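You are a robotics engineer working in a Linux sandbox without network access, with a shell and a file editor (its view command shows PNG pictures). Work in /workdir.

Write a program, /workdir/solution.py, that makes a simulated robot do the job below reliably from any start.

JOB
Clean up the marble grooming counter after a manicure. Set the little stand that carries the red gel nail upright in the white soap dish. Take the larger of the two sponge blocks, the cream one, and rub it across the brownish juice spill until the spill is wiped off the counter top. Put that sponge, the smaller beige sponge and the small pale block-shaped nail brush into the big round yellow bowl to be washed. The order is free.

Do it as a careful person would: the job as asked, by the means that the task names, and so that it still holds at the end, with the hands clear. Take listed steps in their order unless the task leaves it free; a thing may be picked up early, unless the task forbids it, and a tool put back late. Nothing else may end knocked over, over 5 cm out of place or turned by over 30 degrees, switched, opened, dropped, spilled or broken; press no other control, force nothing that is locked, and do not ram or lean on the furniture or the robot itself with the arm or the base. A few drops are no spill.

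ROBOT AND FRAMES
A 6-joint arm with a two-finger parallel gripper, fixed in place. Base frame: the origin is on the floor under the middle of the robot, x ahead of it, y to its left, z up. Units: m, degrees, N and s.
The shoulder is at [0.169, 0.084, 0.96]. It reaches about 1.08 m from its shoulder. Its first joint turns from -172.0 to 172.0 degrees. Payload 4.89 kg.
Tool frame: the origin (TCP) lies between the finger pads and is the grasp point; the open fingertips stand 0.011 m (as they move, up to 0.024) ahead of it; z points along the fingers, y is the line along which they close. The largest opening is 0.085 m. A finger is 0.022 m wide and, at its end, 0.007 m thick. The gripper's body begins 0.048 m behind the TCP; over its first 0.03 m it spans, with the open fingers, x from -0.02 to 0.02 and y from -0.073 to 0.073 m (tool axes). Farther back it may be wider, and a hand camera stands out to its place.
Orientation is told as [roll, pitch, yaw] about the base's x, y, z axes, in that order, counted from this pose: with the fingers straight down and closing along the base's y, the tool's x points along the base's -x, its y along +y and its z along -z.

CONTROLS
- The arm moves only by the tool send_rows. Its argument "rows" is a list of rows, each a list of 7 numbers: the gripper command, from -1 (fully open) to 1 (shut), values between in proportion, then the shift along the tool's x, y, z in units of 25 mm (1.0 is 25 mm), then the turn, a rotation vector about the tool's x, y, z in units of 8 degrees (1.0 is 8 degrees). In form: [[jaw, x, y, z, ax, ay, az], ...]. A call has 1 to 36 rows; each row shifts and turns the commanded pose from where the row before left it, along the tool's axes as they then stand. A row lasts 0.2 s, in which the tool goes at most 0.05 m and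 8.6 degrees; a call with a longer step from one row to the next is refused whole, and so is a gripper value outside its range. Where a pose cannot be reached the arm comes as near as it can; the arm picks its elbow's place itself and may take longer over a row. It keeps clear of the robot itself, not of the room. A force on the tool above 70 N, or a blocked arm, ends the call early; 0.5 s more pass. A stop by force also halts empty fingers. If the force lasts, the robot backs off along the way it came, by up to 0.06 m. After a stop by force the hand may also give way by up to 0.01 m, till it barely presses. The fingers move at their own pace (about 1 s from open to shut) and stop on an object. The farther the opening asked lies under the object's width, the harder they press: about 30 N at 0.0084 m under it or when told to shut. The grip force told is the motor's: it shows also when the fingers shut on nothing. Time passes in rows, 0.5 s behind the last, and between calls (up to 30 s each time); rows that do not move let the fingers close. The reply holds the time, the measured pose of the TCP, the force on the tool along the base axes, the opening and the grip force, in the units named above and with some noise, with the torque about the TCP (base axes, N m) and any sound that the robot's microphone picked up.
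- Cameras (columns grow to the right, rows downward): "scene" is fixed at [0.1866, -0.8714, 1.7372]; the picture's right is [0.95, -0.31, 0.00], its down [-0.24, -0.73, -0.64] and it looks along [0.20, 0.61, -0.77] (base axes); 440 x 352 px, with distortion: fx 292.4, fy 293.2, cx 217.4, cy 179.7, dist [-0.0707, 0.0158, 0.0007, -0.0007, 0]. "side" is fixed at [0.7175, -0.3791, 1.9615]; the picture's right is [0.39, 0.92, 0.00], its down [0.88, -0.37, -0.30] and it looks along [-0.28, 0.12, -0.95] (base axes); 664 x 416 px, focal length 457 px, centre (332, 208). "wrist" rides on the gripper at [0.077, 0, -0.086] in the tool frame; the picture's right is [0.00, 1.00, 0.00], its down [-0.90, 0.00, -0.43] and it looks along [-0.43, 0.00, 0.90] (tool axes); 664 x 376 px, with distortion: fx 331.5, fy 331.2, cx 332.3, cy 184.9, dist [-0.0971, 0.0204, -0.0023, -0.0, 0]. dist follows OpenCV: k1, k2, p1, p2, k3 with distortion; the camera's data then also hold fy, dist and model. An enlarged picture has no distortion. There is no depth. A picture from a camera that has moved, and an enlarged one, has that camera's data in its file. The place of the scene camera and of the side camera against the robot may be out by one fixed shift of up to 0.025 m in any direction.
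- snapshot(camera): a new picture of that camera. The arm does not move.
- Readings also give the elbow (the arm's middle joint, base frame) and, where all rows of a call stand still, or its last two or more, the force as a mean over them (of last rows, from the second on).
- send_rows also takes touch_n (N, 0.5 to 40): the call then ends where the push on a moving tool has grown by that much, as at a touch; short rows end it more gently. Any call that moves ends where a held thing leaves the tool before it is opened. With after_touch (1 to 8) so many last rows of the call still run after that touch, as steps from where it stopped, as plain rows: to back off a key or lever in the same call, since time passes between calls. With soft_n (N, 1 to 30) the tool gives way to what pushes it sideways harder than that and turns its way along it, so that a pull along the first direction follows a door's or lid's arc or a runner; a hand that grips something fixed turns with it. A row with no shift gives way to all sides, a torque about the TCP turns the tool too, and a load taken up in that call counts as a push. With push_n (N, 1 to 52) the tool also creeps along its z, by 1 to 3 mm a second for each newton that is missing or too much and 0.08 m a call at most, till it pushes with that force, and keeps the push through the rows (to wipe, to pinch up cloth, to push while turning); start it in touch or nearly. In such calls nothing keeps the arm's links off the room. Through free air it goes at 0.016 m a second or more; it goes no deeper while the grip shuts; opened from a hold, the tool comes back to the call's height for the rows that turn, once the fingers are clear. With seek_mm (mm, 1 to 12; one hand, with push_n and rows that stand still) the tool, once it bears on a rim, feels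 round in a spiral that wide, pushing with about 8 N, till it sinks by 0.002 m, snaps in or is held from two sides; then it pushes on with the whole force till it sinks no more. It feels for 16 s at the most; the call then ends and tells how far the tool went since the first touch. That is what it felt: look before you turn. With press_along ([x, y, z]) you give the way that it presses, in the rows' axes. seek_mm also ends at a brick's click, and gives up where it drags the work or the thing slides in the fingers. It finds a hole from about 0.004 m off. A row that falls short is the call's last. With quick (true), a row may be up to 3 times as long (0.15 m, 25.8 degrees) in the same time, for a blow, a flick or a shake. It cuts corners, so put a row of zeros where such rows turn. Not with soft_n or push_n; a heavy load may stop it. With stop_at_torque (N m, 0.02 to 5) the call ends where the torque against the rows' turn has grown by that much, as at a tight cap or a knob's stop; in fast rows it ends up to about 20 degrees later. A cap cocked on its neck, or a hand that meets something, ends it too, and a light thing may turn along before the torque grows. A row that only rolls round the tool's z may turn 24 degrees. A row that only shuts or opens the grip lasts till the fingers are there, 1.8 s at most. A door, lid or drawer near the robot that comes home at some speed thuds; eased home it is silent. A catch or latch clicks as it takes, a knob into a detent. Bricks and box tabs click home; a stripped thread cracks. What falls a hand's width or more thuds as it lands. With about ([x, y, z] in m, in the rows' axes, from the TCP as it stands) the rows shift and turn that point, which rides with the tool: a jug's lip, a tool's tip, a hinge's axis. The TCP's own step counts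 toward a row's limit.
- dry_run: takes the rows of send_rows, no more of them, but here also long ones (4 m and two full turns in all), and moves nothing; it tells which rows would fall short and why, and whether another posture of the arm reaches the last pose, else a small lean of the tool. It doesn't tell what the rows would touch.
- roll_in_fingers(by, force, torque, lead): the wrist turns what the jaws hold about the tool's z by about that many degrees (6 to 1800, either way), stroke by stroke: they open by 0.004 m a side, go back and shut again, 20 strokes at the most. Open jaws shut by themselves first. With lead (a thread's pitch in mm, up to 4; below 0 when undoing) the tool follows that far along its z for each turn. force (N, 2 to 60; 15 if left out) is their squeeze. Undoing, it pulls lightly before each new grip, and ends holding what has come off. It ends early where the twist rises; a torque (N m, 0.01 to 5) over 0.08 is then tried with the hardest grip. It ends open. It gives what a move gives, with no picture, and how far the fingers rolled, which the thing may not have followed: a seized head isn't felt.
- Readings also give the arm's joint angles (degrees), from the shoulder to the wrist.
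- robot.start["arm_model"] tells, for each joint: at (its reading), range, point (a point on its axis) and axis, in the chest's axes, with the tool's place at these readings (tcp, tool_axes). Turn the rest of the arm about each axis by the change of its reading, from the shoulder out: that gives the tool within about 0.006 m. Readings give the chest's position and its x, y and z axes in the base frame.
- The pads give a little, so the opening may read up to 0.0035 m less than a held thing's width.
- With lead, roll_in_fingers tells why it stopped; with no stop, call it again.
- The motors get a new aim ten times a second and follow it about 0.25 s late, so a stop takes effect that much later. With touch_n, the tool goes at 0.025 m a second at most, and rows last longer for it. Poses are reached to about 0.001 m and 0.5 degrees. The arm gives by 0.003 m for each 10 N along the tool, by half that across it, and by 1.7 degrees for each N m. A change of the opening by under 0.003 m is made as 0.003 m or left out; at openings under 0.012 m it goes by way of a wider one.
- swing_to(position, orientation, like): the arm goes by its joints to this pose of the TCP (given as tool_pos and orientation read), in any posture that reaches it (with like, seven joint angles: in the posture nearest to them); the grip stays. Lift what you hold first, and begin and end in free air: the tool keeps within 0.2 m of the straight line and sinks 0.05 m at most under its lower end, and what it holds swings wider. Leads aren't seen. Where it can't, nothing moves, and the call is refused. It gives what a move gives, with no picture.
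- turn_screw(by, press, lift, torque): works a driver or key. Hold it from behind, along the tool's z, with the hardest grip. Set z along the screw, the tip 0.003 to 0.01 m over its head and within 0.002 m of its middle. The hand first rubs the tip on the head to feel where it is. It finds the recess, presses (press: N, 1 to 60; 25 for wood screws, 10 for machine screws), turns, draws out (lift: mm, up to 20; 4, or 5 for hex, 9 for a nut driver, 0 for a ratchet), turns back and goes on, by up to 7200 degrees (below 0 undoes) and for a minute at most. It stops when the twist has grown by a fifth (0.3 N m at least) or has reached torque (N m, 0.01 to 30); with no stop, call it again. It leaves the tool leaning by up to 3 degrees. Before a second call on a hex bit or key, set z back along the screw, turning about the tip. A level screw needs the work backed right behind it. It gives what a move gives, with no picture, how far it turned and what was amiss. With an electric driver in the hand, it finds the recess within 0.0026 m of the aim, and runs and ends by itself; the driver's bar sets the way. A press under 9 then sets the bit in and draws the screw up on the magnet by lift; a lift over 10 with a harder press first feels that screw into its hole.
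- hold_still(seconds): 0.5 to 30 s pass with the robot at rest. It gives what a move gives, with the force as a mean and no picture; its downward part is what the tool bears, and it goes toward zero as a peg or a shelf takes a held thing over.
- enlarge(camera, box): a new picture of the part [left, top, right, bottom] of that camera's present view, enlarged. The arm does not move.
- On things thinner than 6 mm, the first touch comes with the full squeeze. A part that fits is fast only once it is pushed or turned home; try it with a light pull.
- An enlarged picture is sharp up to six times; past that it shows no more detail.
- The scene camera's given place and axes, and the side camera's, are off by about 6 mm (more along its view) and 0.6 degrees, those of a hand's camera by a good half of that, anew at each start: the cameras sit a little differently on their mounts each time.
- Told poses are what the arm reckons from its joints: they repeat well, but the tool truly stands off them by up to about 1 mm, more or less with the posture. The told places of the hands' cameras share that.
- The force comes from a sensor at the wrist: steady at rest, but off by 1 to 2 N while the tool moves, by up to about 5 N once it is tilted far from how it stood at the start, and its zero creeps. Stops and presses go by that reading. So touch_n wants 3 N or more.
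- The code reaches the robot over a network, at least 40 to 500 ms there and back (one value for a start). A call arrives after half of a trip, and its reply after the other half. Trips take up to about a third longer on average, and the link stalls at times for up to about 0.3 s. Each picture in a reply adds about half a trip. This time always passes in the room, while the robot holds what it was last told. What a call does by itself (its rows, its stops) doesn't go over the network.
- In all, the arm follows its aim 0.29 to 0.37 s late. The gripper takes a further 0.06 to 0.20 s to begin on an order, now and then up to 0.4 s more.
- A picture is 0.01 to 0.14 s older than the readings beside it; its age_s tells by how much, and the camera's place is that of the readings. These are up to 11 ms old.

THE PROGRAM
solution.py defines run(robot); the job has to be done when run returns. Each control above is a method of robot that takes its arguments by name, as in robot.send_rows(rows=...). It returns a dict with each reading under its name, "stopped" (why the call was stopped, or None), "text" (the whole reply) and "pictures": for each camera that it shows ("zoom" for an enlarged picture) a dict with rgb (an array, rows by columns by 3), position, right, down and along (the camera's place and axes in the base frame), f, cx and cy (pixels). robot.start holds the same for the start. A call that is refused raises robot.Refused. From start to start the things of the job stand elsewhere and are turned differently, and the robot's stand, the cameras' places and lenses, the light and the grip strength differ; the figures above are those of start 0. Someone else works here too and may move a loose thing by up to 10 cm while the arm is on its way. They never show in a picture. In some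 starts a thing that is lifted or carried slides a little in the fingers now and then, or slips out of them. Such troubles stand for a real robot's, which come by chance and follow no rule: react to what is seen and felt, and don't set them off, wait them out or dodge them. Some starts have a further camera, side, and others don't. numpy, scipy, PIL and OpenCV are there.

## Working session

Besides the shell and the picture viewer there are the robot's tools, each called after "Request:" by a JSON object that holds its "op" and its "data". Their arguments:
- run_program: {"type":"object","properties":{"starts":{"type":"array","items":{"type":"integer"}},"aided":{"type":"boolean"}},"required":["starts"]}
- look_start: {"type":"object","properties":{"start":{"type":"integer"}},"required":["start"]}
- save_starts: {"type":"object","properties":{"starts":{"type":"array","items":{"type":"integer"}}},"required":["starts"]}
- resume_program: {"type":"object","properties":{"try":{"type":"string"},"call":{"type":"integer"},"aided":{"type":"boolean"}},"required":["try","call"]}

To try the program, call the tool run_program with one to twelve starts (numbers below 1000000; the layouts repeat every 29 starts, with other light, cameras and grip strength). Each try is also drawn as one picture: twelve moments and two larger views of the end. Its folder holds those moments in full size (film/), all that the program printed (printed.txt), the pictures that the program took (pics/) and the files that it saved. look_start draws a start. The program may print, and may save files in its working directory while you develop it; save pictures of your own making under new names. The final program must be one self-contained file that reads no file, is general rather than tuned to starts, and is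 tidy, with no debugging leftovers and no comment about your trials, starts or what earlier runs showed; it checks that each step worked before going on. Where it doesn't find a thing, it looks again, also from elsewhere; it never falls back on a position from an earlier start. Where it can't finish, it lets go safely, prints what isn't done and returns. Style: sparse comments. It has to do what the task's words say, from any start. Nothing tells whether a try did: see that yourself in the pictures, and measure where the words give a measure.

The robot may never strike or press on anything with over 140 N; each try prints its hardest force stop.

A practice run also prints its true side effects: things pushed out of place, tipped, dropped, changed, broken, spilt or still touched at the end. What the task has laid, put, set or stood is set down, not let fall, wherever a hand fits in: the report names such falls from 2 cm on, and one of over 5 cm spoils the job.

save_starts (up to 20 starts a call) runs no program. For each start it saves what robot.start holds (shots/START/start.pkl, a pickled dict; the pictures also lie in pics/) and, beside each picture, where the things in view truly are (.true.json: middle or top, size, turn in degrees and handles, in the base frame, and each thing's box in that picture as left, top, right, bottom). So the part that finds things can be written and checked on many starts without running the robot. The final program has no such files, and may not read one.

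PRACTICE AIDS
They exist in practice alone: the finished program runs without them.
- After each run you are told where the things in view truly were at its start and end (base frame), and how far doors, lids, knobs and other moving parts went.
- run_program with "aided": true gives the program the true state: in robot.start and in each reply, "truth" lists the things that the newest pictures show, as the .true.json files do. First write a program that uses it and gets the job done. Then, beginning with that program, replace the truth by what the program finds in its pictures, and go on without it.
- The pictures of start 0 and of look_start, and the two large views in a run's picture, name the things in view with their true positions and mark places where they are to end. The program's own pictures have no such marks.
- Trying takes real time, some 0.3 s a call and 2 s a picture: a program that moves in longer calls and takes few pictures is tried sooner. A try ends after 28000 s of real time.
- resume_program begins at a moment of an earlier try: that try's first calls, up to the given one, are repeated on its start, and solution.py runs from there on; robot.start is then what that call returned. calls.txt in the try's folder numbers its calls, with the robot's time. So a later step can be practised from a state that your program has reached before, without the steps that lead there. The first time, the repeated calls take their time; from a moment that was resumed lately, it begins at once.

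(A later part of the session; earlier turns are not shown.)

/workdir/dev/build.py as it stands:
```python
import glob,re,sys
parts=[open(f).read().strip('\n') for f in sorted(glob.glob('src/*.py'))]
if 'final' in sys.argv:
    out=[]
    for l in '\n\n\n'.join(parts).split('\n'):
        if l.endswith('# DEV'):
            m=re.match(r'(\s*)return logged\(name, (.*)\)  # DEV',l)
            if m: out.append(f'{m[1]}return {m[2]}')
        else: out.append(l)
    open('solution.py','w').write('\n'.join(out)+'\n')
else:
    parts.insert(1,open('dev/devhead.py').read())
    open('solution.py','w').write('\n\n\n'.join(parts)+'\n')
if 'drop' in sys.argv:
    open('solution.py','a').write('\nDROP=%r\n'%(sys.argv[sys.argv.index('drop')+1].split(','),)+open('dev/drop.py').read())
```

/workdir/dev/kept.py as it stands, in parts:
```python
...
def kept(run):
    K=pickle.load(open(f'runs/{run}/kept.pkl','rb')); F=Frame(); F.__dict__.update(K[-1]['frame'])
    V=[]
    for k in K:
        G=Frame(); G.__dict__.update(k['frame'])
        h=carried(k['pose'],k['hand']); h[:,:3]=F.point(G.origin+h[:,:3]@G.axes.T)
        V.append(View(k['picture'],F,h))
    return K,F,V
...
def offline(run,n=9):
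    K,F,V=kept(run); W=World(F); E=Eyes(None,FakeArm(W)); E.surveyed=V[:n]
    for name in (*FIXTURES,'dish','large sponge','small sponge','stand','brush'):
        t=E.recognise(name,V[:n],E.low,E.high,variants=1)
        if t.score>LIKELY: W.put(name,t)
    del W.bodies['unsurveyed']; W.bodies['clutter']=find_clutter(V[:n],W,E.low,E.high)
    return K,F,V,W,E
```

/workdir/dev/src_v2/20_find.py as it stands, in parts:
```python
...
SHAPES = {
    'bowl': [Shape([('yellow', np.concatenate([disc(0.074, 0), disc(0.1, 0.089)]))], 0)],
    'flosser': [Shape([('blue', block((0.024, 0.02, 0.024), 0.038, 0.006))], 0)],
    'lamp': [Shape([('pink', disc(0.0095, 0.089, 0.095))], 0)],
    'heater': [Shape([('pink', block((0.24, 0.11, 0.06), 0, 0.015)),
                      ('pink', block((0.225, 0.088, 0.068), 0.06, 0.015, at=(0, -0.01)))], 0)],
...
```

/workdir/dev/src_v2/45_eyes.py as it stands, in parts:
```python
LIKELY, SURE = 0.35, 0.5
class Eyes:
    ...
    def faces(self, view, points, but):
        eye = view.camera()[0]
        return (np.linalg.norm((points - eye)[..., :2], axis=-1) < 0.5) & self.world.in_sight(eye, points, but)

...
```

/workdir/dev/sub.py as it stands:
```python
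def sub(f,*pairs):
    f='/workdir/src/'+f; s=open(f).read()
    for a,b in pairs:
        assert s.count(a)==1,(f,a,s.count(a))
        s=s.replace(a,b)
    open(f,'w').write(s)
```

```bash
cd /workdir; cat src/45_eyes.py src/48_plan.py
```

```text
LIKELY, SURE = 0.35, 0.5


class Eyes:
    def __init__(self, robot, arm):
        self.robot, self.arm, self.world, self.frame = robot, arm, arm.world, arm.frame
        self.low, self.high = np.array([-0.55, -0.5]), np.array([0.9, 0.0])
        self.surveyed = []

    def snapshot(self):
        picture = self.robot.snapshot(camera='wrist')['pictures']['wrist']
        keep(picture, self.arm, self.frame)  # DEV
        return View(picture, self.frame, carried(self.arm.pose, self.arm.hand))

    def sees(self, view, points, but=()):
        col, row = np.moveaxis(view.project(points).round(), -1, 0)
        shown = view.valid[row.clip(0, view.valid.shape[0] - 1).astype(int), col.clip(0, view.valid.shape[1] - 1).astype(int)]
        return (shown > 0) & self.faces(view, points, but)

    def faces(self, view, points, but):
        eye = view.camera()[0]
        return (np.linalg.norm((points - eye)[..., :2], axis=-1) < 0.5) & self.world.in_sight(eye, points, but)

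    def look_at(self, target, distance, earlier=(), but=()):
        """Take a picture of the target from a free place, if possible from another side than the earlier ones."""
        here = self.arm.pose
        slant = np.radians(17 if self.arm.load is None else 6)
        options = combinations(here[3] + np.arange(-320, 321, 20), (-30, -15, 0, 15, 30), (-20, 0, 20), (1, 1.25, 1.6))
        poses = np.pad(options[:, :3], ((0, 0), (3, 0)))
        axes = tool_axes(poses)
        rays = axes @ (-np.sin(slant), 0, np.cos(slant))
        eyes = target - rays * distance * options[:, 3:]
        poses[:, :3] = eyes - axes @ HAND_CAMERA
        cost = np.linalg.norm(poses[:, :3] - here[:3], axis=1) + 0.0015 * abs(poses - here)[:, 3:].sum(1)
        cost += 0.002 * abs(options[:, 1:3]).sum(1) + 0.8 * options[:, 3] + 3 * (0.85 + rays[:, 2]).clip(0)
        for view in earlier:
            if self.sees(view, target, but):
                cost += 0.8 * (1 - np.linalg.norm(rays - unit(target - view.camera()[0]), axis=1) / 0.45).clip(0) / len(earlier) ** 0.5
        order = np.flatnonzero(posture(self.frame, poses)[0])
        if (clear := self.world.in_sight(eyes[order], target, but)).any():
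            order = order[clear]
        around = target + np.pad(0.015 * direction(np.arange(0, 360, 90)), ((0, 0), (0, 1)))
        cost[order] += 0.3 * (~self.world.in_sight(eyes[order, None], around, but)).sum(1)
        order = order[np.argsort(cost[order])][:300]
        for i in order[self.world.room(poses[order], self.arm.hand) > 0.022][:8]:
            if self.arm.travel(poses[i]):
                return self.snapshot()
        return None

    def survey(self):
        """Set the frame from the first pictures, then map the counter from well above it."""
        start = self.robot.start['pictures']
        first = [View(start['wrist'], self.frame, carried(self.arm.pose, self.arm.hand)),
                 View(start['scene'], self.frame, np.zeros((0, 4)))]
        align_frame(first, self.frame, np.arange(0, 360, 1.0))
        views = self.surveyed = first[:1]
        for x, y in ((0, -0.3), (-0.12, -0.33), (-0.28, -0.18), (-0.05, -0.15), (0.15, -0.3), (0.3, -0.18),
                     (0.45, -0.32), (0.65, -0.25), (0.6, -0.08), (0.4, -0.08)):
            views += filter(None, [self.look_at(np.array([x, y, 0]), 0.44, views)])
        for _ in range(2):
            align_frame(views, self.frame, np.arange(-3, 3.1, 0.2))
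            calibrate(views, self.frame)
        self.frame.marble = marble_tint(views)
        log('frame', bearing(self.frame.axes[:, 0]), self.frame.origin, self.frame.mount, len(views))  # DEV
        for name in FIXTURES:
            if not self.enter(name) and (thing := self.search(name, views=views, looks=6)):
                self.world.put(name, thing)
        if not {'flosser', 'lamp'} <= self.world.things.keys():
            raise Mishap('the appliances that the arm has to keep clear of were not found')
        del self.world.bodies['unsurveyed']
        spot, close = self.world.open_spots(np.array([self.world.things['flosser'].place[0], 0, 0]))[0][0], []
        for _ in range(4):
            close += filter(None, [self.look_at(spot, 0.27, close)])
        views += close
        calibrate(views, self.frame)
        log('frame', bearing(self.frame.axes[:, 0]), self.frame.origin, self.frame.mount, len(views))  # DEV
        for name in (*FIXTURES, 'dish', 'large sponge', 'small sponge', 'stand', 'brush', 'spill'):
            self.enter(name)
        self.world.bodies['clutter'] = find_clutter(views, self.world, self.low, self.high)
        for name in VESSEL:
            if name not in self.world.things:
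                self.locate(name)

    def enter(self, name):
        thing = self.recognise(name, self.surveyed, self.low, self.high, variants=1)
        if thing.score >= LIKELY:
            self.world.put(name, thing)
        return thing.score >= LIKELY

    def recognise(self, name, views, low, high, variants=3):
        """The best fit of the named thing between two corners."""
        things = self.world.things
        low, high = np.maximum(low[:2], self.low), np.minimum(high[:2], self.high)
        if name == 'dish':
            return logged(name, find_dish(views, low, high))  # DEV
        if name == 'spill':
            return logged(name, find_spill(views, self.world, low, high))  # DEV
        shapes = SHAPES[name][:variants]
        loose = [things[other].points for other in (*WASHED, 'stand', 'teal stand') if other in things and other != name]
        bowl, spill = ([things[other].points] if other in things and other != name else [] for other in ('bowl', 'spill'))

        def sees(view, point):
            return view.depth(point) > 0.05 and self.faces(view, point, [name, 'clutter', *WASHED])

        def others(colour):
            return loose + bowl * (colour not in ('red', 'pale')) + spill * (colour == 'brown')

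        best = find(views, shapes, low, high, sees, others)
        if name in FIXTURES:
            return logged(name, best)  # DEV
        ground = self.world.ground(best, (*WASHED, 'stand', 'teal stand', 'clutter'))
        if ground and best.score > LIKELY / 2:
            best = find(views, shapes, best.place - 0.02, best.place + 0.02, sees, others, ground)
        if name == 'brush' and spill:
            corners = np.maximum(low, spill[0].min(0)[:2]), np.minimum(high, spill[0].max(0)[:2])
            if (corners[0] < corners[1]).all():
                fit = find(views, [only_top(shapes[0], 'marble')], *corners, sees, others)
                if fit.score > max(best.score, SURE + 0.1):
                    best = fit
        if name in WASHED and bowl and (abs(things['bowl'].place[:2] - (low + high) / 2) < (high - low) / 2 + 0.05).all():
            middle = things['bowl'].place
            tops = [things[other].points[:, 2].max() for other in self.world.contents('bowl') if other != name]
            for z in (FLOOR['bowl'], *tops):
                fit = find(views, [only_top(shape, 'pale') for shape in shapes], middle - 0.05, middle + 0.05, sees, others, z)
                if fit.score > best.score and self.world.within('bowl', fit):
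                    best = fit
        return logged(name, best)  # DEV

    def inspect(self, name, guess):
        """Confirm a thing near the guess by two close pictures that agree."""
        views, but = [], [name, *(() if name in VESSEL else VESSEL)]
        for _ in range(4):
            view = self.look_at(guess.middle, 0.2 + 1.5 * guess.shape.radius, views, but)
            if view is None:
                return None
            views = [*views[-1:], view]
            window = guess.place - 0.12, guess.place + 0.12
            if len(views) == 2 and (thing := self.recognise(name, views, *window)).score >= SURE:
                return thing
            if (thing := self.recognise(name, [view], *window)).score >= LIKELY:
                guess = thing
            elif len(views) == 2:
                return None
        return None

    def search(self, name, near=None, views=(), looks=16):
        """Look over the counter, first near the given place and wherever the pictures so far don't reach."""
        grid, views = Grid(self.low, self.high, 0.02), list(views)
        cells = np.pad(grid.point(grid.cells), ((0, 0), (0, 0), (0, 1)), constant_values=0.025)
        but = (name, 'unsurveyed')
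        wanted = 1.0 * (self.world.gaps(np.pad(cells, ((0, 0), (0, 0), (0, 1)))[..., None, :], but) > 0.008)
        if near is not None:
            wanted *= 0.01 + np.exp(-np.linalg.norm(cells - near, axis=-1) / 0.1)
        for view in views:
            wanted[self.sees(view, cells, but)] *= 0.15
        for _ in range(looks):
            target = cells.reshape(-1, 3)[np.argmax(wanted * abs(ndimage.uniform_filter(wanted, 7, mode='constant')) ** 0.5)]
            view = self.look_at(target, 0.33, views, but)
            wanted[np.linalg.norm(cells - target, axis=-1) < 0.05] *= 0.3
            if view is not None:
                views.append(view)
                wanted[self.sees(view, cells, but)] *= 0.15
                guess = self.recognise(name, [view], self.low, self.high)
                if guess.score >= LIKELY and (thing := self.inspect(name, guess)):
                    return thing
        return None

    def locate(self, name):
        """Find a thing afresh and enter it in the world."""
        guess = self.world.things.get(name)
        if guess is None:
            thing = self.search(name, views=self.surveyed)
        else:
            thing = self.inspect(name, guess) or self.search(name, guess.place)
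        if thing is not None:
            for other in self.world.contents(name) if name in FLOOR else ():
                carried_along = self.world.things[other]
                carried_along.place += thing.place - guess.place
                self.world.put(other, carried_along)
            self.world.put(name, thing)
            self.world.bodies['clutter'] = [solid for solid in self.world.bodies['clutter']
                                            if np.linalg.norm((solid.points.mean(0) - thing.middle)[:2]) > 0.022]
        return thing

    def still_there(self, name, tolerance):
        """Check from where the hand is that a thing lies as it was found."""
        known, view = self.world.things[name], self.snapshot()
        if self.faces(view, known.points, [name]).mean() < 0.6:
            return True
        thing = self.recognise(name, [view], known.place - 0.02, known.place + 0.02)
        turn = abs(wrap((thing.yaw - known.yaw) * 2)) / 2 if name in VESSEL else 0
        log('moved?', name, thing.place - known.place, turn)  # DEV
        return thing.score >= LIKELY and np.linalg.norm((thing.middle - known.middle)[:2]) < tolerance and turn < 20

    def remains_of(self, spill):
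        """The places in and round the spill that still look stained, and those in it not seen twice."""
        places = spill.points[:, :2]
        grid, views = Grid(places.min(0) - 0.03, places.max(0) + 0.03, 0.0015), []
        columns, rows = np.round((places - grid.low) / grid.step).astype(int).T
        unseen = places
        for _ in range(6):
            views += filter(None, [self.look_at(np.append(unseen.mean(0), 0), 0.27, views)])
            stained, seen = find_stain(views, self.world, grid, 0.09)
            unseen = places[seen[rows, columns] < 2]
            log('left', stained.sum(), (stained & (seen >= 2)).sum(), 'unseen', len(unseen))  # DEV
            if not len(unseen):
                break
        return np.concatenate([grid.point(grid.cells[stained & (seen >= 2)]), unseen])
HOVER = 0.07
SLIDE = 0.03

# turn: from the thing's yaw; span and width: the openings that just clear it and that hold it; band: the heights
# that are gripped; low: the height of the pads' lowest corner; aside: how far off their middle it is held.
Grip = collections.namedtuple('Grip', 'turn span width band low cost aside', defaults=(0, 0))

# A way for all three things to lie side by side on the bowl's floor: x, y and yaw.
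PACKING = {'large sponge': (0, 0.024, 0), 'small sponge': (-0.018, -0.03, 0), 'brush': (0.025, -0.033, 90)}


class Grasp:
    """A way to hold a thing: the tool's pose, the opening that clears it, and the thing in the tool frame."""

    def __init__(self, name, thing, pose, grip, opening):
        self.name, self.thing, self.pose, self.grip, self.opening = name, thing, pose, grip, opening
        points = thing.shape.points
        points = np.concatenate([points, points * (0, 1, 1), points * (1, 0, 1)])
        points = points[np.unique(np.round(points / 0.005), axis=0, return_index=True)[1]]
        self.balls = np.pad((thing.world(points) - pose[:3]) @ tool_axes(pose), ((0, 0), (0, 1)))
        self.middle = (thing.middle - pose[:3]) @ tool_axes(pose)

    def poses_over(self, spots, turns):
        """Poses that bring the thing's middle over the spots, and it or the fingertips down to their height."""
        poses = np.pad(turns, ((0, 0), (3, 0)))
        axes = tool_axes(poses)
        ends = np.concatenate([self.balls, finger_ends(self.grip.width)])[:, :3]
        poses[:, :2] = spots[:, :2] - (axes @ self.middle)[:, :2]
        poses[:, 2] = spots[:, 2] - (axes[:, 2] @ ends.T).min(1)
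        return poses

    def thing_at(self, pose):
        turn = pose[3] - self.pose[3]
        middle = pose[:3] + tool_axes(pose) @ self.middle
        place = middle + about_z(turn) @ (self.thing.place - self.thing.middle)
        return Found(self.thing.shape, place, self.thing.yaw + turn, 0.0)


def is_fallen(name, thing):
    return name == 'stand' and any(thing.shape.tipped)


def grips_of(name, thing):
    length, width, height = np.ptp(thing.shape.points, axis=0)
    if is_fallen(name, thing):
        yield Grip(0, 0.034, 0.034, (0.012, 0.021), 0.007)
    elif name == 'stand':
        for turn in range(-90, 90, 15):
            slant = abs(direction(turn)[1])
            for low, aside in ((0.011, 0), (0.018, -0.004), (0.018, 0.004)):
                yield Grip(turn, 0.0132 + 0.0128 * slant, 0.0132, (0.028, 0.032), low, 0.7 * slant + 80 * abs(aside), aside)
            yield Grip(turn, 0.034, 0.034, (0, 0.005), 0.001, 0.7)
    else:
        for turn, span, cost in ((0, width, 0), (90, length, 0.3 + (length > 0.07))):
            if name == 'brush':
                yield Grip(turn, span, span, (0, height if any(thing.shape.tipped) else 0.007), 0.001, cost)
            else:
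                yield Grip(turn, span, 0.63 * span, (0, height), max(0.009, height - 0.035), cost)


def grasps_of(name, world, failed, least_room=-0.002):
    """Free grasps of the thing, the best first; those like a pose that has failed come later."""
    thing = world.things[name]
    pad = combinations(np.linspace(-0.011, 0.011, 23), [0], np.linspace(-0.036, 0, 37))
    rolls = (0, -8, 8) if 'sponge' in name else (0,)
    fallen = is_fallen(name, thing)
    aim = thing.world(thing.shape.parts[0][1].mean(0)) if fallen else thing.middle
    ranked = []
    for grip in grips_of(name, thing):
        poses = []
        for pitch, roll in combinations(range(-50, 51, 5), rolls):
            axes = tool_axes([0, 0, 0, 0, pitch, roll])
            points = (pad + fingertip(grip.width) * UP) @ axes.T
            lift = grip.low + abs(axes[2, 1]) * grip.width / 2 - points[:, 2].min()
            gripped = points[(points[:, 2] + lift >= grip.band[0]) & (points[:, 2] + lift <= grip.band[1])].mean(0)
            gripped[0] += grip.aside
            for yaw in thing.yaw + grip.turn + np.arange(-540, 361, 180):
                poses.append([*(aim - about_z(yaw) @ gripped)[:2], thing.place[2] + lift, yaw, pitch, roll])
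        poses = np.array(poses)
        # A fallen stand is best taken with the hand leaning over its nail, so that it can be turned upright.
        leans = poses[:, 4:] - fallen * np.outer(direction(poses[:, 3] - thing.yaw)[:, 0], (45, 0))
        cost = grip.cost + abs(leans) @ (0.012, 0.04)
        cost += sum(0.4 * (abs(poses - pose) < (0.008, 0.008, 1, 10, 7, 7)).all(1) for pose in failed)
        for slack, extra in ((0.011, 0), (0.005, 0.25)):
            opening = min(grip.span + 2 * slack, FULL_OPENING)
            rooms = np.minimum(*(world.room(poses, hand_balls(w), [name], top=False) for w in (opening, grip.width)))
            costs = cost + extra + 70 * (0.014 - rooms).clip(0) + 200 * (0.005 - rooms).clip(0)
            ranked += [(costs[i], rooms[i], poses[i], grip, opening) for i in np.flatnonzero(rooms > least_room)]
    for cost, room, pose, grip, opening in sorted(ranked, key=lambda item: item[0]):
        grasp, hand = Grasp(name, thing, pose, grip, opening), hand_balls(opening)
        line = np.linspace(pose, backed(pose, HOVER), 12)
        if (world.room(line, hand, [name], top=False).min() >= min(room, 0.008) - 0.002
                and world.room(line[-1:], np.concatenate([hand, grasp.balls]), [name])[0] > 0.008):
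            log('grasp', name, pose, 'w', grip.width, opening, 'room', room, cost)  # DEV
            yield grasp


def footprints(shape, middles, yaws):
    half = np.ptp(shape.points, axis=0) / 2
    along, across = (half[i] * direction(np.asarray(yaws) + 90 * i) for i in (0, 1))
    return np.stack([middles[..., :2] + a * along + b * across for a, b in ((1, 1), (-1, 1), (-1, -1), (1, -1))], -2)


def overlap(a, b):
    """How deep rectangles, given by their corners, reach into each other."""
    a, b = np.broadcast_arrays(a, b)
    axes = unit(np.concatenate([np.diff(corners[..., :3, :], axis=-2) for corners in (a, b)], -2)).swapaxes(-1, -2)
    a, b = a @ axes, b @ axes
    return np.minimum(a.max(-2) - b.min(-2), b.max(-2) - a.min(-2)).min(-1).clip(0)


def places_in_bowl(grasp, world):
    """Poses and costs for laying the thing beside those in the bowl, with room left for those to come."""
    bowl = world.things['bowl']
    radii, angles, yaws = combinations(np.arange(0.004, 0.047, 0.003), range(0, 360, 15), range(0, 180, 10)).T
    spots = bowl.place + np.pad(radii[:, None] * direction(angles), ((0, 0), (0, 1))) + FLOOR['bowl'] * UP
    own = footprints(grasp.thing.shape, spots, yaws + grasp.thing.yaw - grasp.pose[3])
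    fits = np.linalg.norm(own - bowl.place[:2], axis=-1).max(1) < 0.071
    own, spots, radii, angles, yaws = (a[fits] for a in (own, spots, radii, angles, yaws))
    contents = [world.things[name] for name in world.contents('bowl')]
    laid = [footprints(thing.shape, thing.middle, thing.yaw) for thing in contents]
    cost = np.zeros(len(own))
    for thing, corners in zip(contents, laid):
        depth = overlap(own, corners - 0.003 * unit(thing.middle[:2] - corners))
        spots[depth > 0.008, 2] = spots[depth > 0.008, 2].clip(thing.points[:, 2].max())
        cost += 200 * depth
    turns, sides = combinations(range(0, 360, 15), (-1, 1)).T
    taken = np.zeros((len(own), len(turns)))
    for name, (x, y, yaw) in PACKING.items():
        if name not in (grasp.name, *world.contents('bowl')):
            slots = bowl.place[:2] + x * sides[:, None] * direction(turns) + y * direction(turns + 90)
            slots = footprints(SHAPES[name][0], slots, turns + yaw)
            taken += overlap(own[:, None], slots) + sum(overlap(corners, slots) for corners in laid)
    cost += 150 * taken.min(1)
    pitch = grasp.pose[4]
    options = combinations(range(len(own)), range(-360, 360, 180), {pitch - np.clip(pitch, -by, by) for by in (0, 15, 30)})
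    index = options[:, 0].astype(int)
    yaws = yaws[index] + options[:, 1]
    outward = radii[index] * np.sin(np.radians(angles[index] - yaws))
    rolls = 700 * (outward - outward.clip(-0.012, 0.012))  # near the wall the hand leans away from it
    poses = grasp.poses_over(spots[index], np.column_stack([yaws, options[:, 2], rolls]))
    return poses, cost[index] + 0.02 * abs(poses[:, 4:] - grasp.pose[4:]).sum(1)


def places_in_dish(grasp, world):
    pitch = grasp.pose[4]
    dish = world.things['dish']
    options = combinations((-0.008, 0, 0.008), dish.yaw + np.arange(-360, 360, 15),
                           {pitch - np.clip(pitch, -by, by) for by in (0, 8, 16)}, [0])
    spots = dish.world(options[:, :1] * (1, 0, 0) + FLOOR['dish'] * UP)
    poses = grasp.poses_over(spots, options[:, 1:])
    return poses, 20 * abs(options[:, 0]) + 0.03 * abs(poses[:, 4] - pitch)


def places_on_counter(grasp, world):
    """Poses and costs for setting the thing down in the open: level, or a stand as near upright as may be."""
    spots, cost = world.open_spots(grasp.thing.place)
    options = combinations(range(len(spots)), range(-360, 360, 30), range(-60, 61, 10), [0])
    index = options[:, 0].astype(int)
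    poses = grasp.poses_over(spots[index], options[:, 1:])
    top = about_z(grasp.thing.yaw) @ grasp.thing.shape.turn[:, 2] if grasp.name == 'stand' else UP
    return poses, cost[index] + 3 * np.arccos((tool_axes(poses)[:, 2] @ (top @ tool_axes(grasp.pose))).clip(-1, 1))


def places_for(grasp, world, vessel, yaw_now):
    """Free poses that set the held thing down in the vessel, each with a hover above it, the best first."""
    poses, cost = {'bowl': places_in_bowl, 'dish': places_in_dish, None: places_on_counter}[vessel](grasp, world)
    order = np.flatnonzero(posture(world.frame, poses)[0])
    order = order[np.argsort((cost + 0.0007 * abs(poses[:, 3] - yaw_now))[order])]
    hand = np.concatenate([hand_balls(grasp.opening), grasp.balls - (0, 0, 0, 0.003)])
    but = world.contents('bowl')
    rise = world.things[vessel].points[:, 2].max() + 0.024 - FLOOR[vessel] if vessel else 0.05
    for batch in np.array_split(order, len(order) // 200 + 1):
        for pose in poses[batch[world.room(poses[batch], hand, but, top=False) > 0.006]]:
            line = np.linspace(pose, shifted(pose, rise * UP), 12)
            if world.room(line, hand, but, top=False).min() > 0.005 and world.room(line[-1:], hand)[0] > 0.01:
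                yield pose, line[-1]


def slides_of_bowl(name, world):
    """Ways for shut fingers to enter the bowl and slide it a little away from the named thing, the best first."""
    bowl, hand = world.things['bowl'], hand_balls(0)
    away = bowl.place - world.things[name].place
    moving = ['bowl', *world.contents('bowl')]
    for turn in (0, 20, -20, 40, -40, 60, -60):
        along = about_z(turn) @ unit(away * (1, 1, 0))
        moved = np.pad(bowl.points + SLIDE * along, ((0, 0), (0, 1)))
        if (bowl.place + SLIDE * along)[1] > -0.085 or world.gaps(moved[None], [name, *moving])[0] < 0.008:
            continue
        for halves in range(-2, 3):
            middle = np.array([*bowl.place[:2], 0.062, bearing(along) + 180 * halves, 15 if halves % 2 else -15, 0])
            way = np.array([shifted(middle, out * along + up * UP) for out, up in (
                (0.045, 0.09), (0.045, 0), (0.061 + SLIDE, 0), (0.045 + SLIDE, 0), (0.045 + SLIDE, 0.09))])
            if world.room(way[:2], hand).min() > 0.003 and world.room(way[2:], hand, moving).min() > 0.008:
                yield way


def strokes_over(stain, grasp, world, hand, yaw_now):
    """Ways that rub the held sponge to and fro over all of the stain, the best first."""
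    half = np.ptp(grasp.balls[:, :2], axis=0) / 2
    ranked = []
    for yaw, beyond in combinations(yaw_now + np.arange(-180, 181, 15), (0.03, 0.02, 0.01)):
        local = stain @ about_z(yaw)[:2, :2]
        low, high = local.min(0), local.max(0)
        inset = np.minimum(half - beyond * np.array([0.6, 1]), (high - low) / 2 - (0, 0.012))
        low, high = low + inset, high - inset
        lanes = np.linspace(low[0], high[0], int(np.ceil((high[0] - low[0]) / (0.6 * half[0]))) + 1)
        spots = np.array([(x, y, 0) for x in lanes for y in (low[1], high[1], low[1])]) @ about_z(yaw).T
        way = grasp.poses_over(spots, np.tile([yaw, *grasp.pose[4:]], (len(spots), 1)))
        poses = between(way, 0.02, 8)
        room = world.room(np.concatenate([poses, shifted(way[[0, -1]], 0.05 * UP)]), hand, top=False).min()
        if room > 0.003:
            ranked.append((70 * max(0.015 - room, 0) - 40 * beyond + 0.002 * abs(yaw - yaw_now), way))
    return [way for _, way in sorted(ranked, key=lambda item: item[0])]
```

```bash
cd /workdir; cat src/50_job.py; cat dev/devhead.py; cat dev/kept.py
```

```text
UNDONE = {'brush': 'the nail brush is not in the bowl', 'small sponge': 'the small sponge is not in the bowl',
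          'stand': 'the stand with the red nail is not upright in the dish', 'spill': 'the spill is not wiped off',
          'large sponge': 'the large sponge is not in the bowl'}
PASSES = 6


class Job:
    def __init__(self, robot):
        self.world = World(Frame())
        self.arm = Arm(robot, self.world)
        self.eyes = Eyes(robot, self.arm)
        self.troubles = (Mishap, robot.Refused)
        self.done = dict.fromkeys(UNDONE, False)
        self.passes = 0
        self.failed_grasps = []
        self.doubts = 0
        self.bowl_slid = False

    def has_to_wipe(self, name):
        return name == 'large sponge' and 'spill' in self.world.things and self.passes < PASSES

    def at_goal(self, name):
        thing = self.world.things[name]
        return self.world.within(VESSEL[name], thing) and not is_fallen(name, thing)

    def bowl_in_the_way(self, name):
        things = self.world.things
        if self.bowl_slid or 'bowl' not in things or not 0.07 < np.linalg.norm(things[name].place - things['bowl'].place) < 0.15:
            return False
        return len(self.failed_grasps) > 2 or next(grasps_of(name, self.world, [], 0.002), None) is None

    def slide_bowl(self, name):
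        arm, self.bowl_slid = self.arm, True
        arm.grip(0)
        for way in itertools.islice(slides_of_bowl(name, self.world), 6):
            if arm.travel(way[0]) and arm.reaches(way[1:]):
                if arm.follow(way[1:2], 0.004, touch_n=4):
                    arm.follow(way[:1], 0.012)
                else:
                    arm.follow(way[2:3], 0.003, touch_n=15)
                    log('slid', arm.pose - way[2], arm.state['contact_force'])  # DEV
                    arm.follow([arm.pose + pose - way[2] for pose in way[3:]], 0.012)
                break
        self.eyes.locate('bowl')

    def move_in(self, grasp):
        """Go to the grasp. Fingers that go right down feel for the ground; returns how much higher it lies."""
        arm, feel = self.arm, grasp.grip.low < 0.003
        arm.follow([backed(grasp.pose, 0.04)], 0.012)
        touched = arm.follow([backed(grasp.pose, -0.014 * feel)], 0.003, touch_n=4)
        rise = carried(arm.pose, finger_ends(arm.width))[:, 2].min() - grasp.thing.place[2] if feel else 0
        log('down', touched, arm.pose - grasp.pose, 'rise', rise)  # DEV
        if not -0.009 < rise < 0.006 or touched and arm.pose[2] > grasp.pose[2] + rise + 0.004:
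            raise Mishap('the fingers met something')
        if feel:
            arm.follow([shifted(grasp.pose, (rise + 0.0005) * UP)], 0.003)
        return rise

    def pick(self, name):
        arm = self.arm
        for grasp in itertools.islice(grasps_of(name, self.world, self.failed_grasps), 25):
            hover, grip = backed(grasp.pose, HOVER), grasp.grip
            arm.grip(grasp.opening)
            if arm.travel(hover) and arm.reaches([grasp.pose]):
                break
        else:
            raise Mishap('there is no free grasp')
        self.failed_grasps.append(grasp.pose)
        if not self.eyes.still_there(name, 0.003 + 0.001 * len(self.failed_grasps)):
            raise Mishap('it lies elsewhere')
        rise, soft = self.move_in(grasp), 'sponge' in name
        arm.grip(0.6 * grip.span if soft else 0)
        log('grip', arm.width, arm.state['grasp_force'])  # DEV
        if not (arm.holds() and (soft or grip.width - 0.004 < arm.width < grip.span + 0.006)):
            arm.grip(grasp.opening)
            raise Mishap('the grip missed')
        clear = min(max(grip.span + 0.004, arm.width + 0.009), FULL_OPENING)
        arm.load = Grasp(name, grasp.thing, shifted(arm.pose, -rise * UP), grip, clear)
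        del self.world.things[name], self.world.bodies[name]
        if grasp.thing.place[2] == 0:
            self.world.frame.move(0, rise * UP)
        arm.follow([shifted(arm.pose, 0.003 * UP), hover], 0.012)
        self.failed_grasps.clear()

    def carry(self, vessels):
        """Bring the held thing over a place in the first vessel that has one; None stands for the open counter."""
        arm = self.arm
        for vessel in vessels:
            for pose, hover in itertools.islice(places_for(arm.load, self.world, vessel, arm.pose[3]), 8):
                if arm.travel(hover) and arm.reaches([pose]):
                    return vessel, pose, hover
        raise Mishap('there is no free place')

    def place(self):
        arm, name = self.arm, self.arm.load.name
        vessel, pose, hover = self.carry([None] if is_fallen(name, arm.load.thing) else [VESSEL[name], None])
        if vessel and not self.eyes.still_there(vessel, 0.006 + 0.006 * self.doubts):
            self.doubts += 1
            self.eyes.locate(vessel)
            raise Mishap(f'the {vessel} stands elsewhere')
        touched = arm.follow([shifted(pose, -0.035 * UP)], 0.003, touch_n=3.5)
        log('set', name, vessel, touched, pose, arm.pose - pose, arm.state['contact_force'])  # DEV
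        if not touched or arm.pose[2] > pose[2] + (0.02 if name == 'stand' else 0.035):
            arm.follow([hover], 0.012)
            self.eyes.locate(VESSEL[name])
            raise Mishap('it did not come to rest in its place')
        self.let_go()

    def set_aside(self):
        """Set the held thing down on a free part of the counter, or else right below."""
        arm = self.arm
        with contextlib.suppress(*self.troubles):
            self.carry([None])
        with contextlib.suppress(*self.troubles):
            arm.follow([shifted(arm.pose, -arm.pose[2] * UP)], 0.003, touch_n=4)
        with contextlib.suppress(*self.troubles):
            self.let_go()

    def let_go(self):
        arm, load = self.arm, self.arm.load
        thing, arm.load = load.thing_at(arm.pose), None
        arm.grip(load.opening)
        try:
            arm.withdraw(0.09)
        finally:
            self.world.put(load.name, thing)

    def rub(self, stain):
        arm = self.arm
        for way in strokes_over(stain, arm.load, self.world, arm.hand, arm.pose[3])[:6]:
            if arm.travel(shifted(way[0], 0.04 * UP)):
                break
        else:
            raise Mishap('there is no room to wipe')
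        touched = arm.follow([shifted(way[0], -0.02 * UP)], 0.003, touch_n=3.5)
        log('wipe', touched, way[0], arm.pose - way[0], len(way))  # DEV
        if not touched or arm.pose[2] > way[0, 2] + 0.02:
            raise Mishap('the sponge did not meet the top')
        for pose in way[1:]:
            arm.follow([np.array([*pose[:2], arm.pose[2], *pose[3:]])], 0.015, push_n=6)
            log('  rub', arm.pose[2], arm.state['contact_force'], arm.state['grasp_force'])  # DEV
        arm.follow([shifted(arm.pose, 0.05 * UP)], 0.015)

    def wipe(self):
        spill = self.world.things['spill']
        stain = spill.points[:, :2]
        while self.passes < PASSES:
            self.passes += 1
            self.rub(stain)
            stain = self.eyes.remains_of(spill)
            if len(stain) < 10:
                self.done['spill'] = True
                del self.world.things['spill']
                return

    def recover(self):
        arm, load = self.arm, self.arm.load
        if load is not None and not arm.holds():
            thing, arm.load = load.thing_at(arm.pose), None
            thing.place[2] = 0
            self.world.things[load.name] = thing
        if arm.pose[2] < 0.08:
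            arm.withdraw(0.05)

    def advance(self, name):
        """Take the next step with a thing. Returns False when there is nothing more to do for it."""
        if self.arm.load is None:
            if name == 'large sponge' and not self.passes:
                self.eyes.locate('spill')
            if not (VESSEL[name] in self.world.things or self.eyes.locate(VESSEL[name])) or not self.eyes.locate(name):
                return False
            self.done[name] = self.at_goal(name)
            if self.done[name] and not self.has_to_wipe(name):
                return False
            self.done[name] = False
            if self.bowl_in_the_way(name):
                self.slide_bowl(name)
                return True
            self.pick(name)
        if self.has_to_wipe(name):
            self.wipe()
        self.place()
        return True

    def clear_away(self, name):
        self.failed_grasps, self.doubts = [], 0
        for _ in range(10):
            try:
                if not self.advance(name):
                    return
            except self.troubles as trouble:
                log('MISHAP', name, trouble, self.arm.pose, self.arm.width, self.arm.state['grasp_force'])  # DEV
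                with contextlib.suppress(*self.troubles):
                    self.recover()
        if self.arm.load is not None:
            self.set_aside()

    def work(self):
        self.eyes.survey()
        for name in VESSEL:
            self.clear_away(name)
        self.eyes.locate('dish')
        for name in VESSEL:
            if name == 'stand' or not self.done[name]:
                self.clear_away(name)


def run(robot):
    job = Job(robot)
    ROBOT.append(job)  # DEV
    try:
        job.work()
    except Exception as error:
        log(__import__('traceback').format_exc())  # DEV
        print(f'Cannot go on: {error}')
        if job.arm.load is not None:
            job.set_aside()
    pickle.dump(KEPT, open('kept.pkl', 'wb'))  # DEV
    undone = [words for name, words in UNDONE.items() if not job.done[name]]
    print('Not done, or not seen to be: ' + '; '.join(undone) + '.' if undone else 'All done.')
import pickle, time, copy
np.set_printoptions(precision=4, suppress=True, linewidth=160)
ROBOT, KEPT, LOG = [], [], open('log.txt', 'w')
def log(*a):
    t = ROBOT[0].arm.state['t'] if ROBOT else 0
    print('%5.0f' % t, *[('%.4g' % x) if isinstance(x, float) else x for x in a], file=LOG, flush=True)
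def logged(name, f):
    sh = SHAPES.get(name, [])
    log('  see', len(KEPT) - 1, name, sh.index(f.shape) if f.shape in sh else 'p', '%.2f' % f.score, f.place.round(3), int(f.yaw))
    return f
def keep(picture, arm, frame):
    KEPT.append(dict(picture=picture, pose=arm.pose, hand=arm.hand, state={k: v for k, v in arm.state.items() if k != 'pictures'},
                     frame=dict(frame.__dict__), things={k: (f.place, f.yaw) for k, f in arm.world.things.items()}))
    log('pic', len(KEPT) - 1, arm.pose.round(2))
exec(open('dev/load.py').read())
def kept(run):
    K=pickle.load(open(f'runs/{run}/kept.pkl','rb')); F=Frame(); F.__dict__.update(K[-1]['frame'])
    V=[]
    for k in K:
        G=Frame(); G.__dict__.update(k['frame'])
        h=carried(k['pose'],k['hand']); h[:,:3]=F.point(G.origin+h[:,:3]@G.axes.T)
        V.append(View(k['picture'],F,h))
    return K,F,V
def show(V,idx,cols=3,scale=.7,out='dev/m1.png'):
    mont([(V[i].rgb[...,::-1]*(0.6+0.4*V[i].valid[...,None])).astype(np.uint8) for i in idx],out,cols,scale,list(idx))
if __name__=='__main__' and len(sys.argv)>2 and sys.argv[0].endswith('kept.py'):
    K,F,V=kept(sys.argv[1]); show(V,[int(a) for a in sys.argv[2:]])
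class FakeArm:
    def __init__(s,W): s.world=W; s.frame=W.frame; s.load=None
def offline(run,n=9):
    K,F,V=kept(run); W=World(F); E=Eyes(None,FakeArm(W)); E.surveyed=V[:n]
    for name in (*FIXTURES,'dish','large sponge','small sponge','stand','brush'):
        t=E.recognise(name,V[:n],E.low,E.high,variants=1)
        if t.score>LIKELY: W.put(name,t)
    del W.bodies['unsurveyed']; W.bodies['clutter']=find_clutter(V[:n],W,E.low,E.high)
    return K,F,V,W,E
```

```bash
cd /workdir; ls runs | tail -12; grep -n 'stand' runs/018_start39/log.txt | cut -c1-170 | head -60
```

```text
017_start19
017_start31
017_start33
017_start8
018_start15
018_start29
018_start32
018_start34
018_start35
018_start38
018_start39
018_start41
16:   29   see 9 teal stand 0 0.70 [ 0.272 -0.092  0.   ] 103
26:   51   see 13 teal stand 0 0.68 [ 0.272 -0.092  0.   ] 103
30:   51   see 13 stand 0 0.00 [ 0.493 -0.244  0.   ] 105
34:   86   see 14 stand 0 -1.00 [0. 0. 0.] 0
36:   95   see 15 stand 0 -1.00 [0. 0. 0.] 0
38:  102   see 16 stand 2 0.55 [ 0.481 -0.22   0.   ] 25
40:  106   see 17 stand 0 0.72 [ 0.47  -0.227  0.   ] 152
42:  109   see 18 stand 0 0.73 [ 0.47  -0.227  0.   ] 146
83:  224   see 31 stand 0 0.72 [ 0.469 -0.227  0.   ] 146
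85:  228   see 32 stand 0 0.69 [ 0.469 -0.226  0.   ] 142
92:  260   see 35 stand 0 0.82 [ 0.471 -0.227  0.   ] 145
94:  264   see 36 stand 0 0.81 [ 0.47  -0.227  0.   ] 148
95:  264 grasp stand [   0.4573   -0.2295    0.0441 -167.       35.        0.    ] w 0.0132 0.04425 room 0.00358 2.248
97:  277   see 37 stand 0 0.83 [ 0.47  -0.228  0.   ] 147
98:  277 moved? stand [-0.    -0.001  0.   ] 1
102:  306 set stand None True [   0.164    -0.1       0.0462 -240.       30.        0.    ] [ 0.0001  0.0004 -0.0003 -0.2     0.1    -0.    ] [0.8, -1.6, 1.9]
104:  312   see 38 stand 0 0.84 [ 0.169 -0.108  0.   ] 120
106:  315   see 39 stand 0 0.81 [ 0.169 -0.107  0.   ] 118
107:  315 grasp stand [   0.1687   -0.1071    0.0352 -242.        0.        0.    ] w 0.0132 0.0352 room 0.03 0
109:  320   see 40 stand 0 0.82 [ 0.169 -0.107  0.   ] 118
110:  320 moved? stand [0.     0.0005 0.    ] 0
117:  340 set stand dish True [  -0.181    -0.0803    0.0395 -240.        0.        0.    ] [ 0.0001 -0.0016 -0.0012  0.2     0.      0.    ] [0.2, -0.8, 0.6]
119:  346   see 42 stand 0 0.83 [-0.181 -0.082  0.005] 122
121:  350   see 43 stand 0 0.81 [-0.181 -0.082  0.005] 122
166:  470   see 57 stand 0 0.84 [-0.18  -0.083  0.005] 122
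168:  474   see 58 stand 0 0.81 [-0.18  -0.083  0.005] 121
```

```bash
cd /workdir; grep -n 'stand\|pic' runs/018_start35/log.txt | cut -c1-170 | sed -n 1,110p
```

```text
1:    4 pic 0 [ -0.06  -0.17   0.31 -66.1  -14.9    0.  ]
2:    7 pic 1 [  -0.01   -0.17    0.4  -125.9   -15.1     0.2 ]
3:   10 pic 2 [  -0.25   -0.14    0.34 -125.9     0.1    -0.3 ]
4:   14 pic 3 [  -0.17   -0.14    0.32 -185.8    30.      0.3 ]
5:   20 pic 4 [   0.19   -0.17    0.31 -105.8   -14.7     0.  ]
6:   23 pic 5 [   0.34   -0.05    0.31 -105.9   -14.9     0.  ]
7:   26 pic 6 [  0.44  -0.18   0.31 -86.2  -15.1    0.2 ]
8:   29 pic 7 [  0.64  -0.11   0.31 -85.9  -15.1   -0.1 ]
9:   31 pic 8 [  0.6   -0.03   0.34 -85.9   -0.1   -0.2 ]
10:   36 pic 9 [   0.54   -0.09    0.31 -186.    -14.7    -0.1 ]
16:   36   see 9 teal stand 0 0.65 [ 0.161 -0.09   0.   ] 110
17:   52 pic 10 [  -0.     -0.08    0.17 -185.2   -15.3     0.1 ]
18:   56 pic 11 [  -0.05   -0.07    0.17 -245.1     0.2    -0.2 ]
19:   61 pic 12 [  -0.05   -0.07    0.17 -125.3    -0.1     0.  ]
20:   65 pic 13 [ -0.05  -0.07   0.17 -25.4    0.1   -0.1 ]
26:   65   see 13 teal stand 0 0.65 [ 0.162 -0.09   0.   ] 105
30:   65   see 13 stand 0 0.74 [ 0.485 -0.118  0.   ] 119
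33:   98 pic 14 [  0.04  -0.23   0.14 -25.4    0.3  -19.6 ]
35:  102 pic 15 [ 0.05 -0.26  0.14 14.8  15.   -0.3 ]
38:  110 pic 16 [  0.01  -0.24   0.09 -95.   -19.8    0.1 ]
44:  129 pic 17 [  0.39  -0.1    0.14 -89.6   -0.4    0.1 ]
49:  144 pic 18 [  0.39  -0.1    0.16 -90.     0.1    0.1 ]
51:  147 pic 19 [  0.36  -0.13   0.15 -50.4    0.    20.1 ]
53:  152 pic 20 [  0.05  -0.13   0.16 -50.3    0.3   -0.1 ]
55:  157 pic 21 [   0.04   -0.12    0.16 -150.1     0.     -0.1 ]
58:  163 pic 22 [   0.04   -0.12    0.1  -160.1     0.2     0.2 ]
63:  179 pic 23 [   0.43   -0.12    0.15 -150.      0.1     0.1 ]
68:  194 pic 24 [   0.42   -0.13    0.16 -150.      0.1     0.2 ]
70:  198 pic 25 [   0.37   -0.16    0.15 -149.9    29.8    -0.1 ]
72:  204 pic 26 [   0.48   -0.12    0.15 -150.2     0.2     0.  ]
73:  204   see 26 stand 0 0.83 [ 0.485 -0.119  0.   ] 115
74:  208 pic 27 [   0.5    -0.13    0.14 -210.3   -15.1     0.2 ]
75:  208   see 27 stand 0 0.79 [ 0.485 -0.119  0.   ] 114
76:  208 grasp stand [ 0.497  -0.1171  0.0445  9.     30.      0.    ] w 0.0132 0.04756 room 0.003571 2.372
77:  208 grasp stand [ 0.497  -0.1171  0.0445  9.     30.      0.    ] w 0.0132 0.04756 room 0.003571 2.372
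78:  222 pic 28 [ 0.53 -0.11  0.11  9.   30.   -0.  ]
79:  222   see 28 stand 1 0.51 [ 0.486 -0.121  0.   ] 9
80:  222 moved? stand [ 0.0009 -0.0021  0.    ] 75
81:  222 MISHAP stand it lies elsewhere [ 0.5315 -0.1114  0.1056  9.     30.     -0.    ] 0.0481 0.2
82:  226 pic 29 [ 0.55 -0.08  0.12 29.2  29.9   0.3 ]
83:  226   see 29 stand 0 0.79 [ 0.486 -0.119  0.   ] 117
84:  231 pic 30 [ 0.53 -0.11  0.14 89.2   0.5  19.8 ]
85:  231   see 30 stand 0 0.77 [ 0.485 -0.119  0.   ] 119
86:  231 grasp stand [ 0.4968 -0.1161  0.0445 14.     30.      0.    ] w 0.0132 0.04756 room 0.002687 2.611
87:  231 grasp stand [ 0.4971 -0.1192  0.0445 -1.     30.      0.    ] w 0.0132 0.04629 room 0.002102 2.699
88:  240 pic 31 [ 0.53 -0.12  0.11 -0.7  30.3   0.1 ]
89:  240   see 31 stand 1 0.51 [ 0.485 -0.121  0.   ] 9
90:  240 moved? stand [ 0.0004 -0.0021  0.    ] 70
91:  240 MISHAP stand it lies elsewhere [ 0.5322 -0.1191  0.1054 -0.7    30.3     0.1   ] 0.0476 0.2
92:  244 pic 32 [  0.56  -0.08   0.12  -1.    29.9  -19.9 ]
93:  244   see 32 stand 0 0.81 [ 0.485 -0.12   0.   ] 117
94:  250 pic 33 [ 0.53 -0.1   0.14 99.    0.   19.9 ]
95:  250   see 33 stand 0 0.78 [ 0.485 -0.119  0.   ] 117
96:  250 grasp stand [ 0.4968 -0.1165  0.0445 12.     30.      0.    ] w 0.0132 0.04756 room 0.003037 2.516
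97:  250 grasp stand [ 0.4968 -0.1165  0.0445 12.     30.      0.    ] w 0.0132 0.04756 room 0.003037 2.916
98:  260 pic 34 [ 0.53 -0.11  0.1  12.2  30.   -0.2 ]
99:  260   see 34 stand 1 0.51 [ 0.486 -0.122  0.   ] 9
100:  260 moved? stand [ 0.0014 -0.0028  0.    ] 72
101:  260 MISHAP stand it lies elsewhere [ 0.531  -0.1095  0.1047 12.2    30.     -0.2   ] 0.0481 0.1
102:  263 pic 35 [ 0.55 -0.08  0.12 32.1  30.1   0.4 ]
103:  263   see 35 stand 0 0.79 [ 0.485 -0.119  0.   ] 114
104:  268 pic 36 [ 0.53 -0.11  0.14 92.3  -0.1  20.  ]
105:  268   see 36 stand 0 0.77 [ 0.485 -0.119  0.   ] 114
107:  297 pic 37 [   0.42   -0.13    0.29 -172.1     0.1    -0.1 ]
109:  300 pic 38 [   0.35   -0.05    0.28 -152.2    -0.2    19.8 ]
111:  303 pic 39 [   0.45   -0.08    0.14 -152.2    -0.2    20.1 ]
112:  303   see 39 stand 0 0.80 [ 0.485 -0.12   0.   ] 113
113:  307 pic 40 [   0.47   -0.12    0.15 -192.3     0.1    -0.2 ]
114:  307   see 40 stand 0 0.80 [ 0.485 -0.119  0.   ] 117
115:  307 grasp stand [ 0.4869 -0.1186  0.0372 12.     15.      0.    ] w 0.0132 0.04756 room 0.01412 0.8561
116:  319 pic 41 [ 0.51 -0.12  0.11 12.   15.   -0.2 ]
117:  319   see 41 stand 0 0.76 [ 0.486 -0.119  0.   ] 118
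118:  319 moved? stand [ 0.001 -0.     0.   ] 1
121:  338 pic 42 [-0.29 -0.08  0.11 17.8  15.3   0.1 ]
125:  344 set stand dish True [-0.2871 -0.0801  0.0423 18.     15.2     0.    ] [ 0.0009  0.001  -0.0014 -0.3     0.1     0.1   ] [-0.1, 1.7, 0.9]
126:  350 pic 43 [-0.28 -0.08  0.15 18.2   0.   -0.2 ]
127:  350   see 43 stand 0 0.76 [-0.287 -0.08   0.005] 119
128:  355 pic 44 [ -0.26  -0.04   0.14 -21.9    0.2  -20.  ]
129:  355   see 44 stand 0 0.79 [-0.287 -0.08   0.005] 119
130:  361 pic 45 [ -0.13  -0.12   0.18 -22.     0.1   -0.1 ]
132:  365 pic 46 [  -0.13   -0.12    0.18 -122.      0.2     0.1 ]
134:  369 pic 47 [  -0.2    -0.37    0.18 -102.1   -15.     -0.1 ]
136:  375 pic 48 [ -0.21  -0.36   0.17  -1.9    0.   -19.7 ]
139:  382 pic 49 [-0.22 -0.42  0.1  -5.   -5.   -0.2 ]
154:  425 pic 50 [ -0.08  -0.14   0.18 -20.1    0.    -0.1 ]
156:  427 pic 51 [ -0.    -0.16   0.13 -20.1   30.    -0.3 ]
158:  430 pic 52 [ -0.04  -0.05   0.12  -0.1   30.   -19.7 ]
160:  435 pic 53 [  0.36  -0.15   0.15 -59.9    0.    -4.8 ]
165:  451 pic 54 [  0.35  -0.15   0.19 -59.9   -0.2   -0.1 ]
167:  459 pic 55 [   0.35   -0.15    0.2  -159.8     0.1    -0.1 ]
169:  474 pic 56 [  -0.28   -0.08    0.21 -159.8     0.1    -0.1 ]
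171:  479 pic 57 [ -0.29  -0.07   0.21 -59.8    0.     0.1 ]
173:  481 pic 58 [ -0.28  -0.09   0.15 -59.9    0.    -0.2 ]
174:  481   see 58 stand 0 0.84 [-0.287 -0.08   0.005] 121
175:  486 pic 59 [ -0.25  -0.1    0.14 -99.8    0.2  -20.2 ]
176:  486   see 59 stand 0 0.82 [-0.288 -0.08   0.005] 125
```

```bash
cd /workdir; python dev/kept.py 018_start35 27 28 31 34 41 29
```

```text
(no output)
```

View /workdir/dev/m1.png

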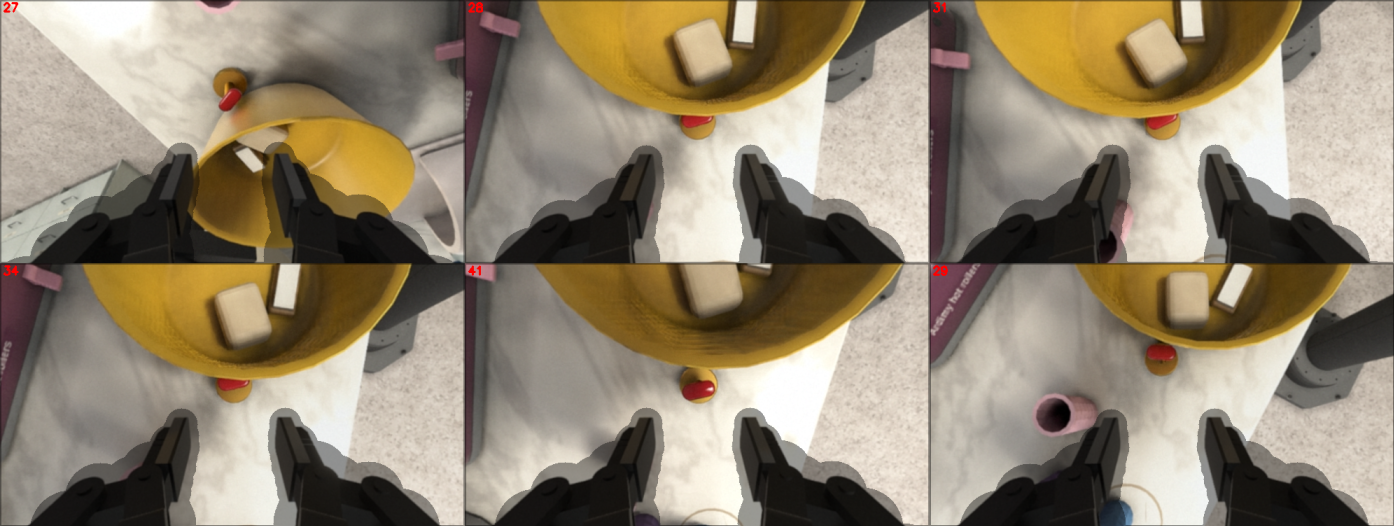

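```bash
cd /workdir; cat > /tmp/p.py <<'E'
exec(open('dev/sub.py').read())
sub('45_eyes.py',
("self.low, self.high, variants=1)","self.low, self.high, SHAPES.get(name, [])[:1])"),
("def recognise(self, name, views, low, high, variants=3):","def recognise(self, name, views, low, high, shapes=None):"),
("shapes = SHAPES[name][:variants]","shapes = shapes or SHAPES[name]"),
("known.place - 0.02, known.place + 0.02)","known.place - 0.02, known.place + 0.02, [known.shape])"))
E
cat dev/sub.py; python /tmp/p.py; sed -i 's/E.high,variants=1)/E.high,SHAPES.get(name,[])[:1])/' dev/kept.py; python dev/build.py
cat > /tmp/t.py <<'E'
import sys; sys.argv=['x']
exec(open('dev/kept.py').read())
K,F,V,W,E=offline('018_start35',14)
k=W.things['stand']; print(k.place,k.yaw)
for i in (28,31,34):
    t=E.recognise('stand',[V[i]],k.place-.02,k.place+.02,[k.shape]); print(i,t.score,t.place,t.yaw, E.faces(V[i],k.points,['stand']).mean())
E
python /tmp/t.py
```

```text
def sub(f,*pairs):
    f='/workdir/src/'+f; s=open(f).read()
    for a,b in pairs:
        assert s.count(a)==1,(f,a,s.count(a))
        s=s.replace(a,b)
    open(f,'w').write(s)
[ 0.4845 -0.119   0.    ] 119.0
28 0.3293682932853699 [ 0.4855 -0.119   0.    ] 117.0 0.75
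31 0.3925344944000244 [ 0.4855 -0.1195  0.    ] 117.0 0.775
34 0.2686021625995636 [ 0.4855 -0.1195  0.    ] 117.0 0.75
```

```bash
cd /workdir; cat > /tmp/p.py <<'E'
exec(open('dev/sub.py').read())
sub('45_eyes.py',
("return thing.score >= LIKELY and np.linalg.norm((thing.middle - known.middle)[:2]) < tolerance and turn < 20",
 "shift = np.linalg.norm((thing.middle - known.middle)[:2])\n        return thing.score >= LIKELY / 2 and shift < tolerance and turn < 20"))
E
python /tmp/p.py; grep -h -B1 'moved?' runs/01[78]*/log.txt | grep see | awk '{print $4,$5,$6,$7}' | sed 's/sponge//' | awk '{s=($2=="p"||$2~/^[0-9]$/)?$3:$3; print $1, $2, $3}' | sort | awk '{print}' | awk '$3<0.5' | head -30; python dev/build.py final; awk 'length>120{print FILENAME":"FNR": "length}' src/*.py; python -m pyflakes solution.py 2>&1 | head
```

```text
dish p 0.44
dish p 0.45
small 1 0.36
src/10_view.py:114: 125
src/10_view.py:147: 123
src/20_find.py:164: 122
src/20_find.py:213: 126
src/20_find.py:226: 124
src/30_world.py:27: 126
src/30_world.py:28: 126
src/30_world.py:36: 130
src/30_world.py:186: 124
src/30_world.py:193: 132
src/30_world.py:214: 121
src/30_world.py:235: 124
src/40_arm.py:13: 124
src/45_eyes.py:17: 126
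src/45_eyes.py:38: 135
src/45_eyes.py:99: 121
src/45_eyes.py:100: 122
src/45_eyes.py:120: 122
src/45_eyes.py:124: 127
src/45_eyes.py:157: 125
src/48_plan.py:51: 124
src/48_plan.py:136: 123
src/50_job.py:28: 129
python3.13: No module named pyflakes
```

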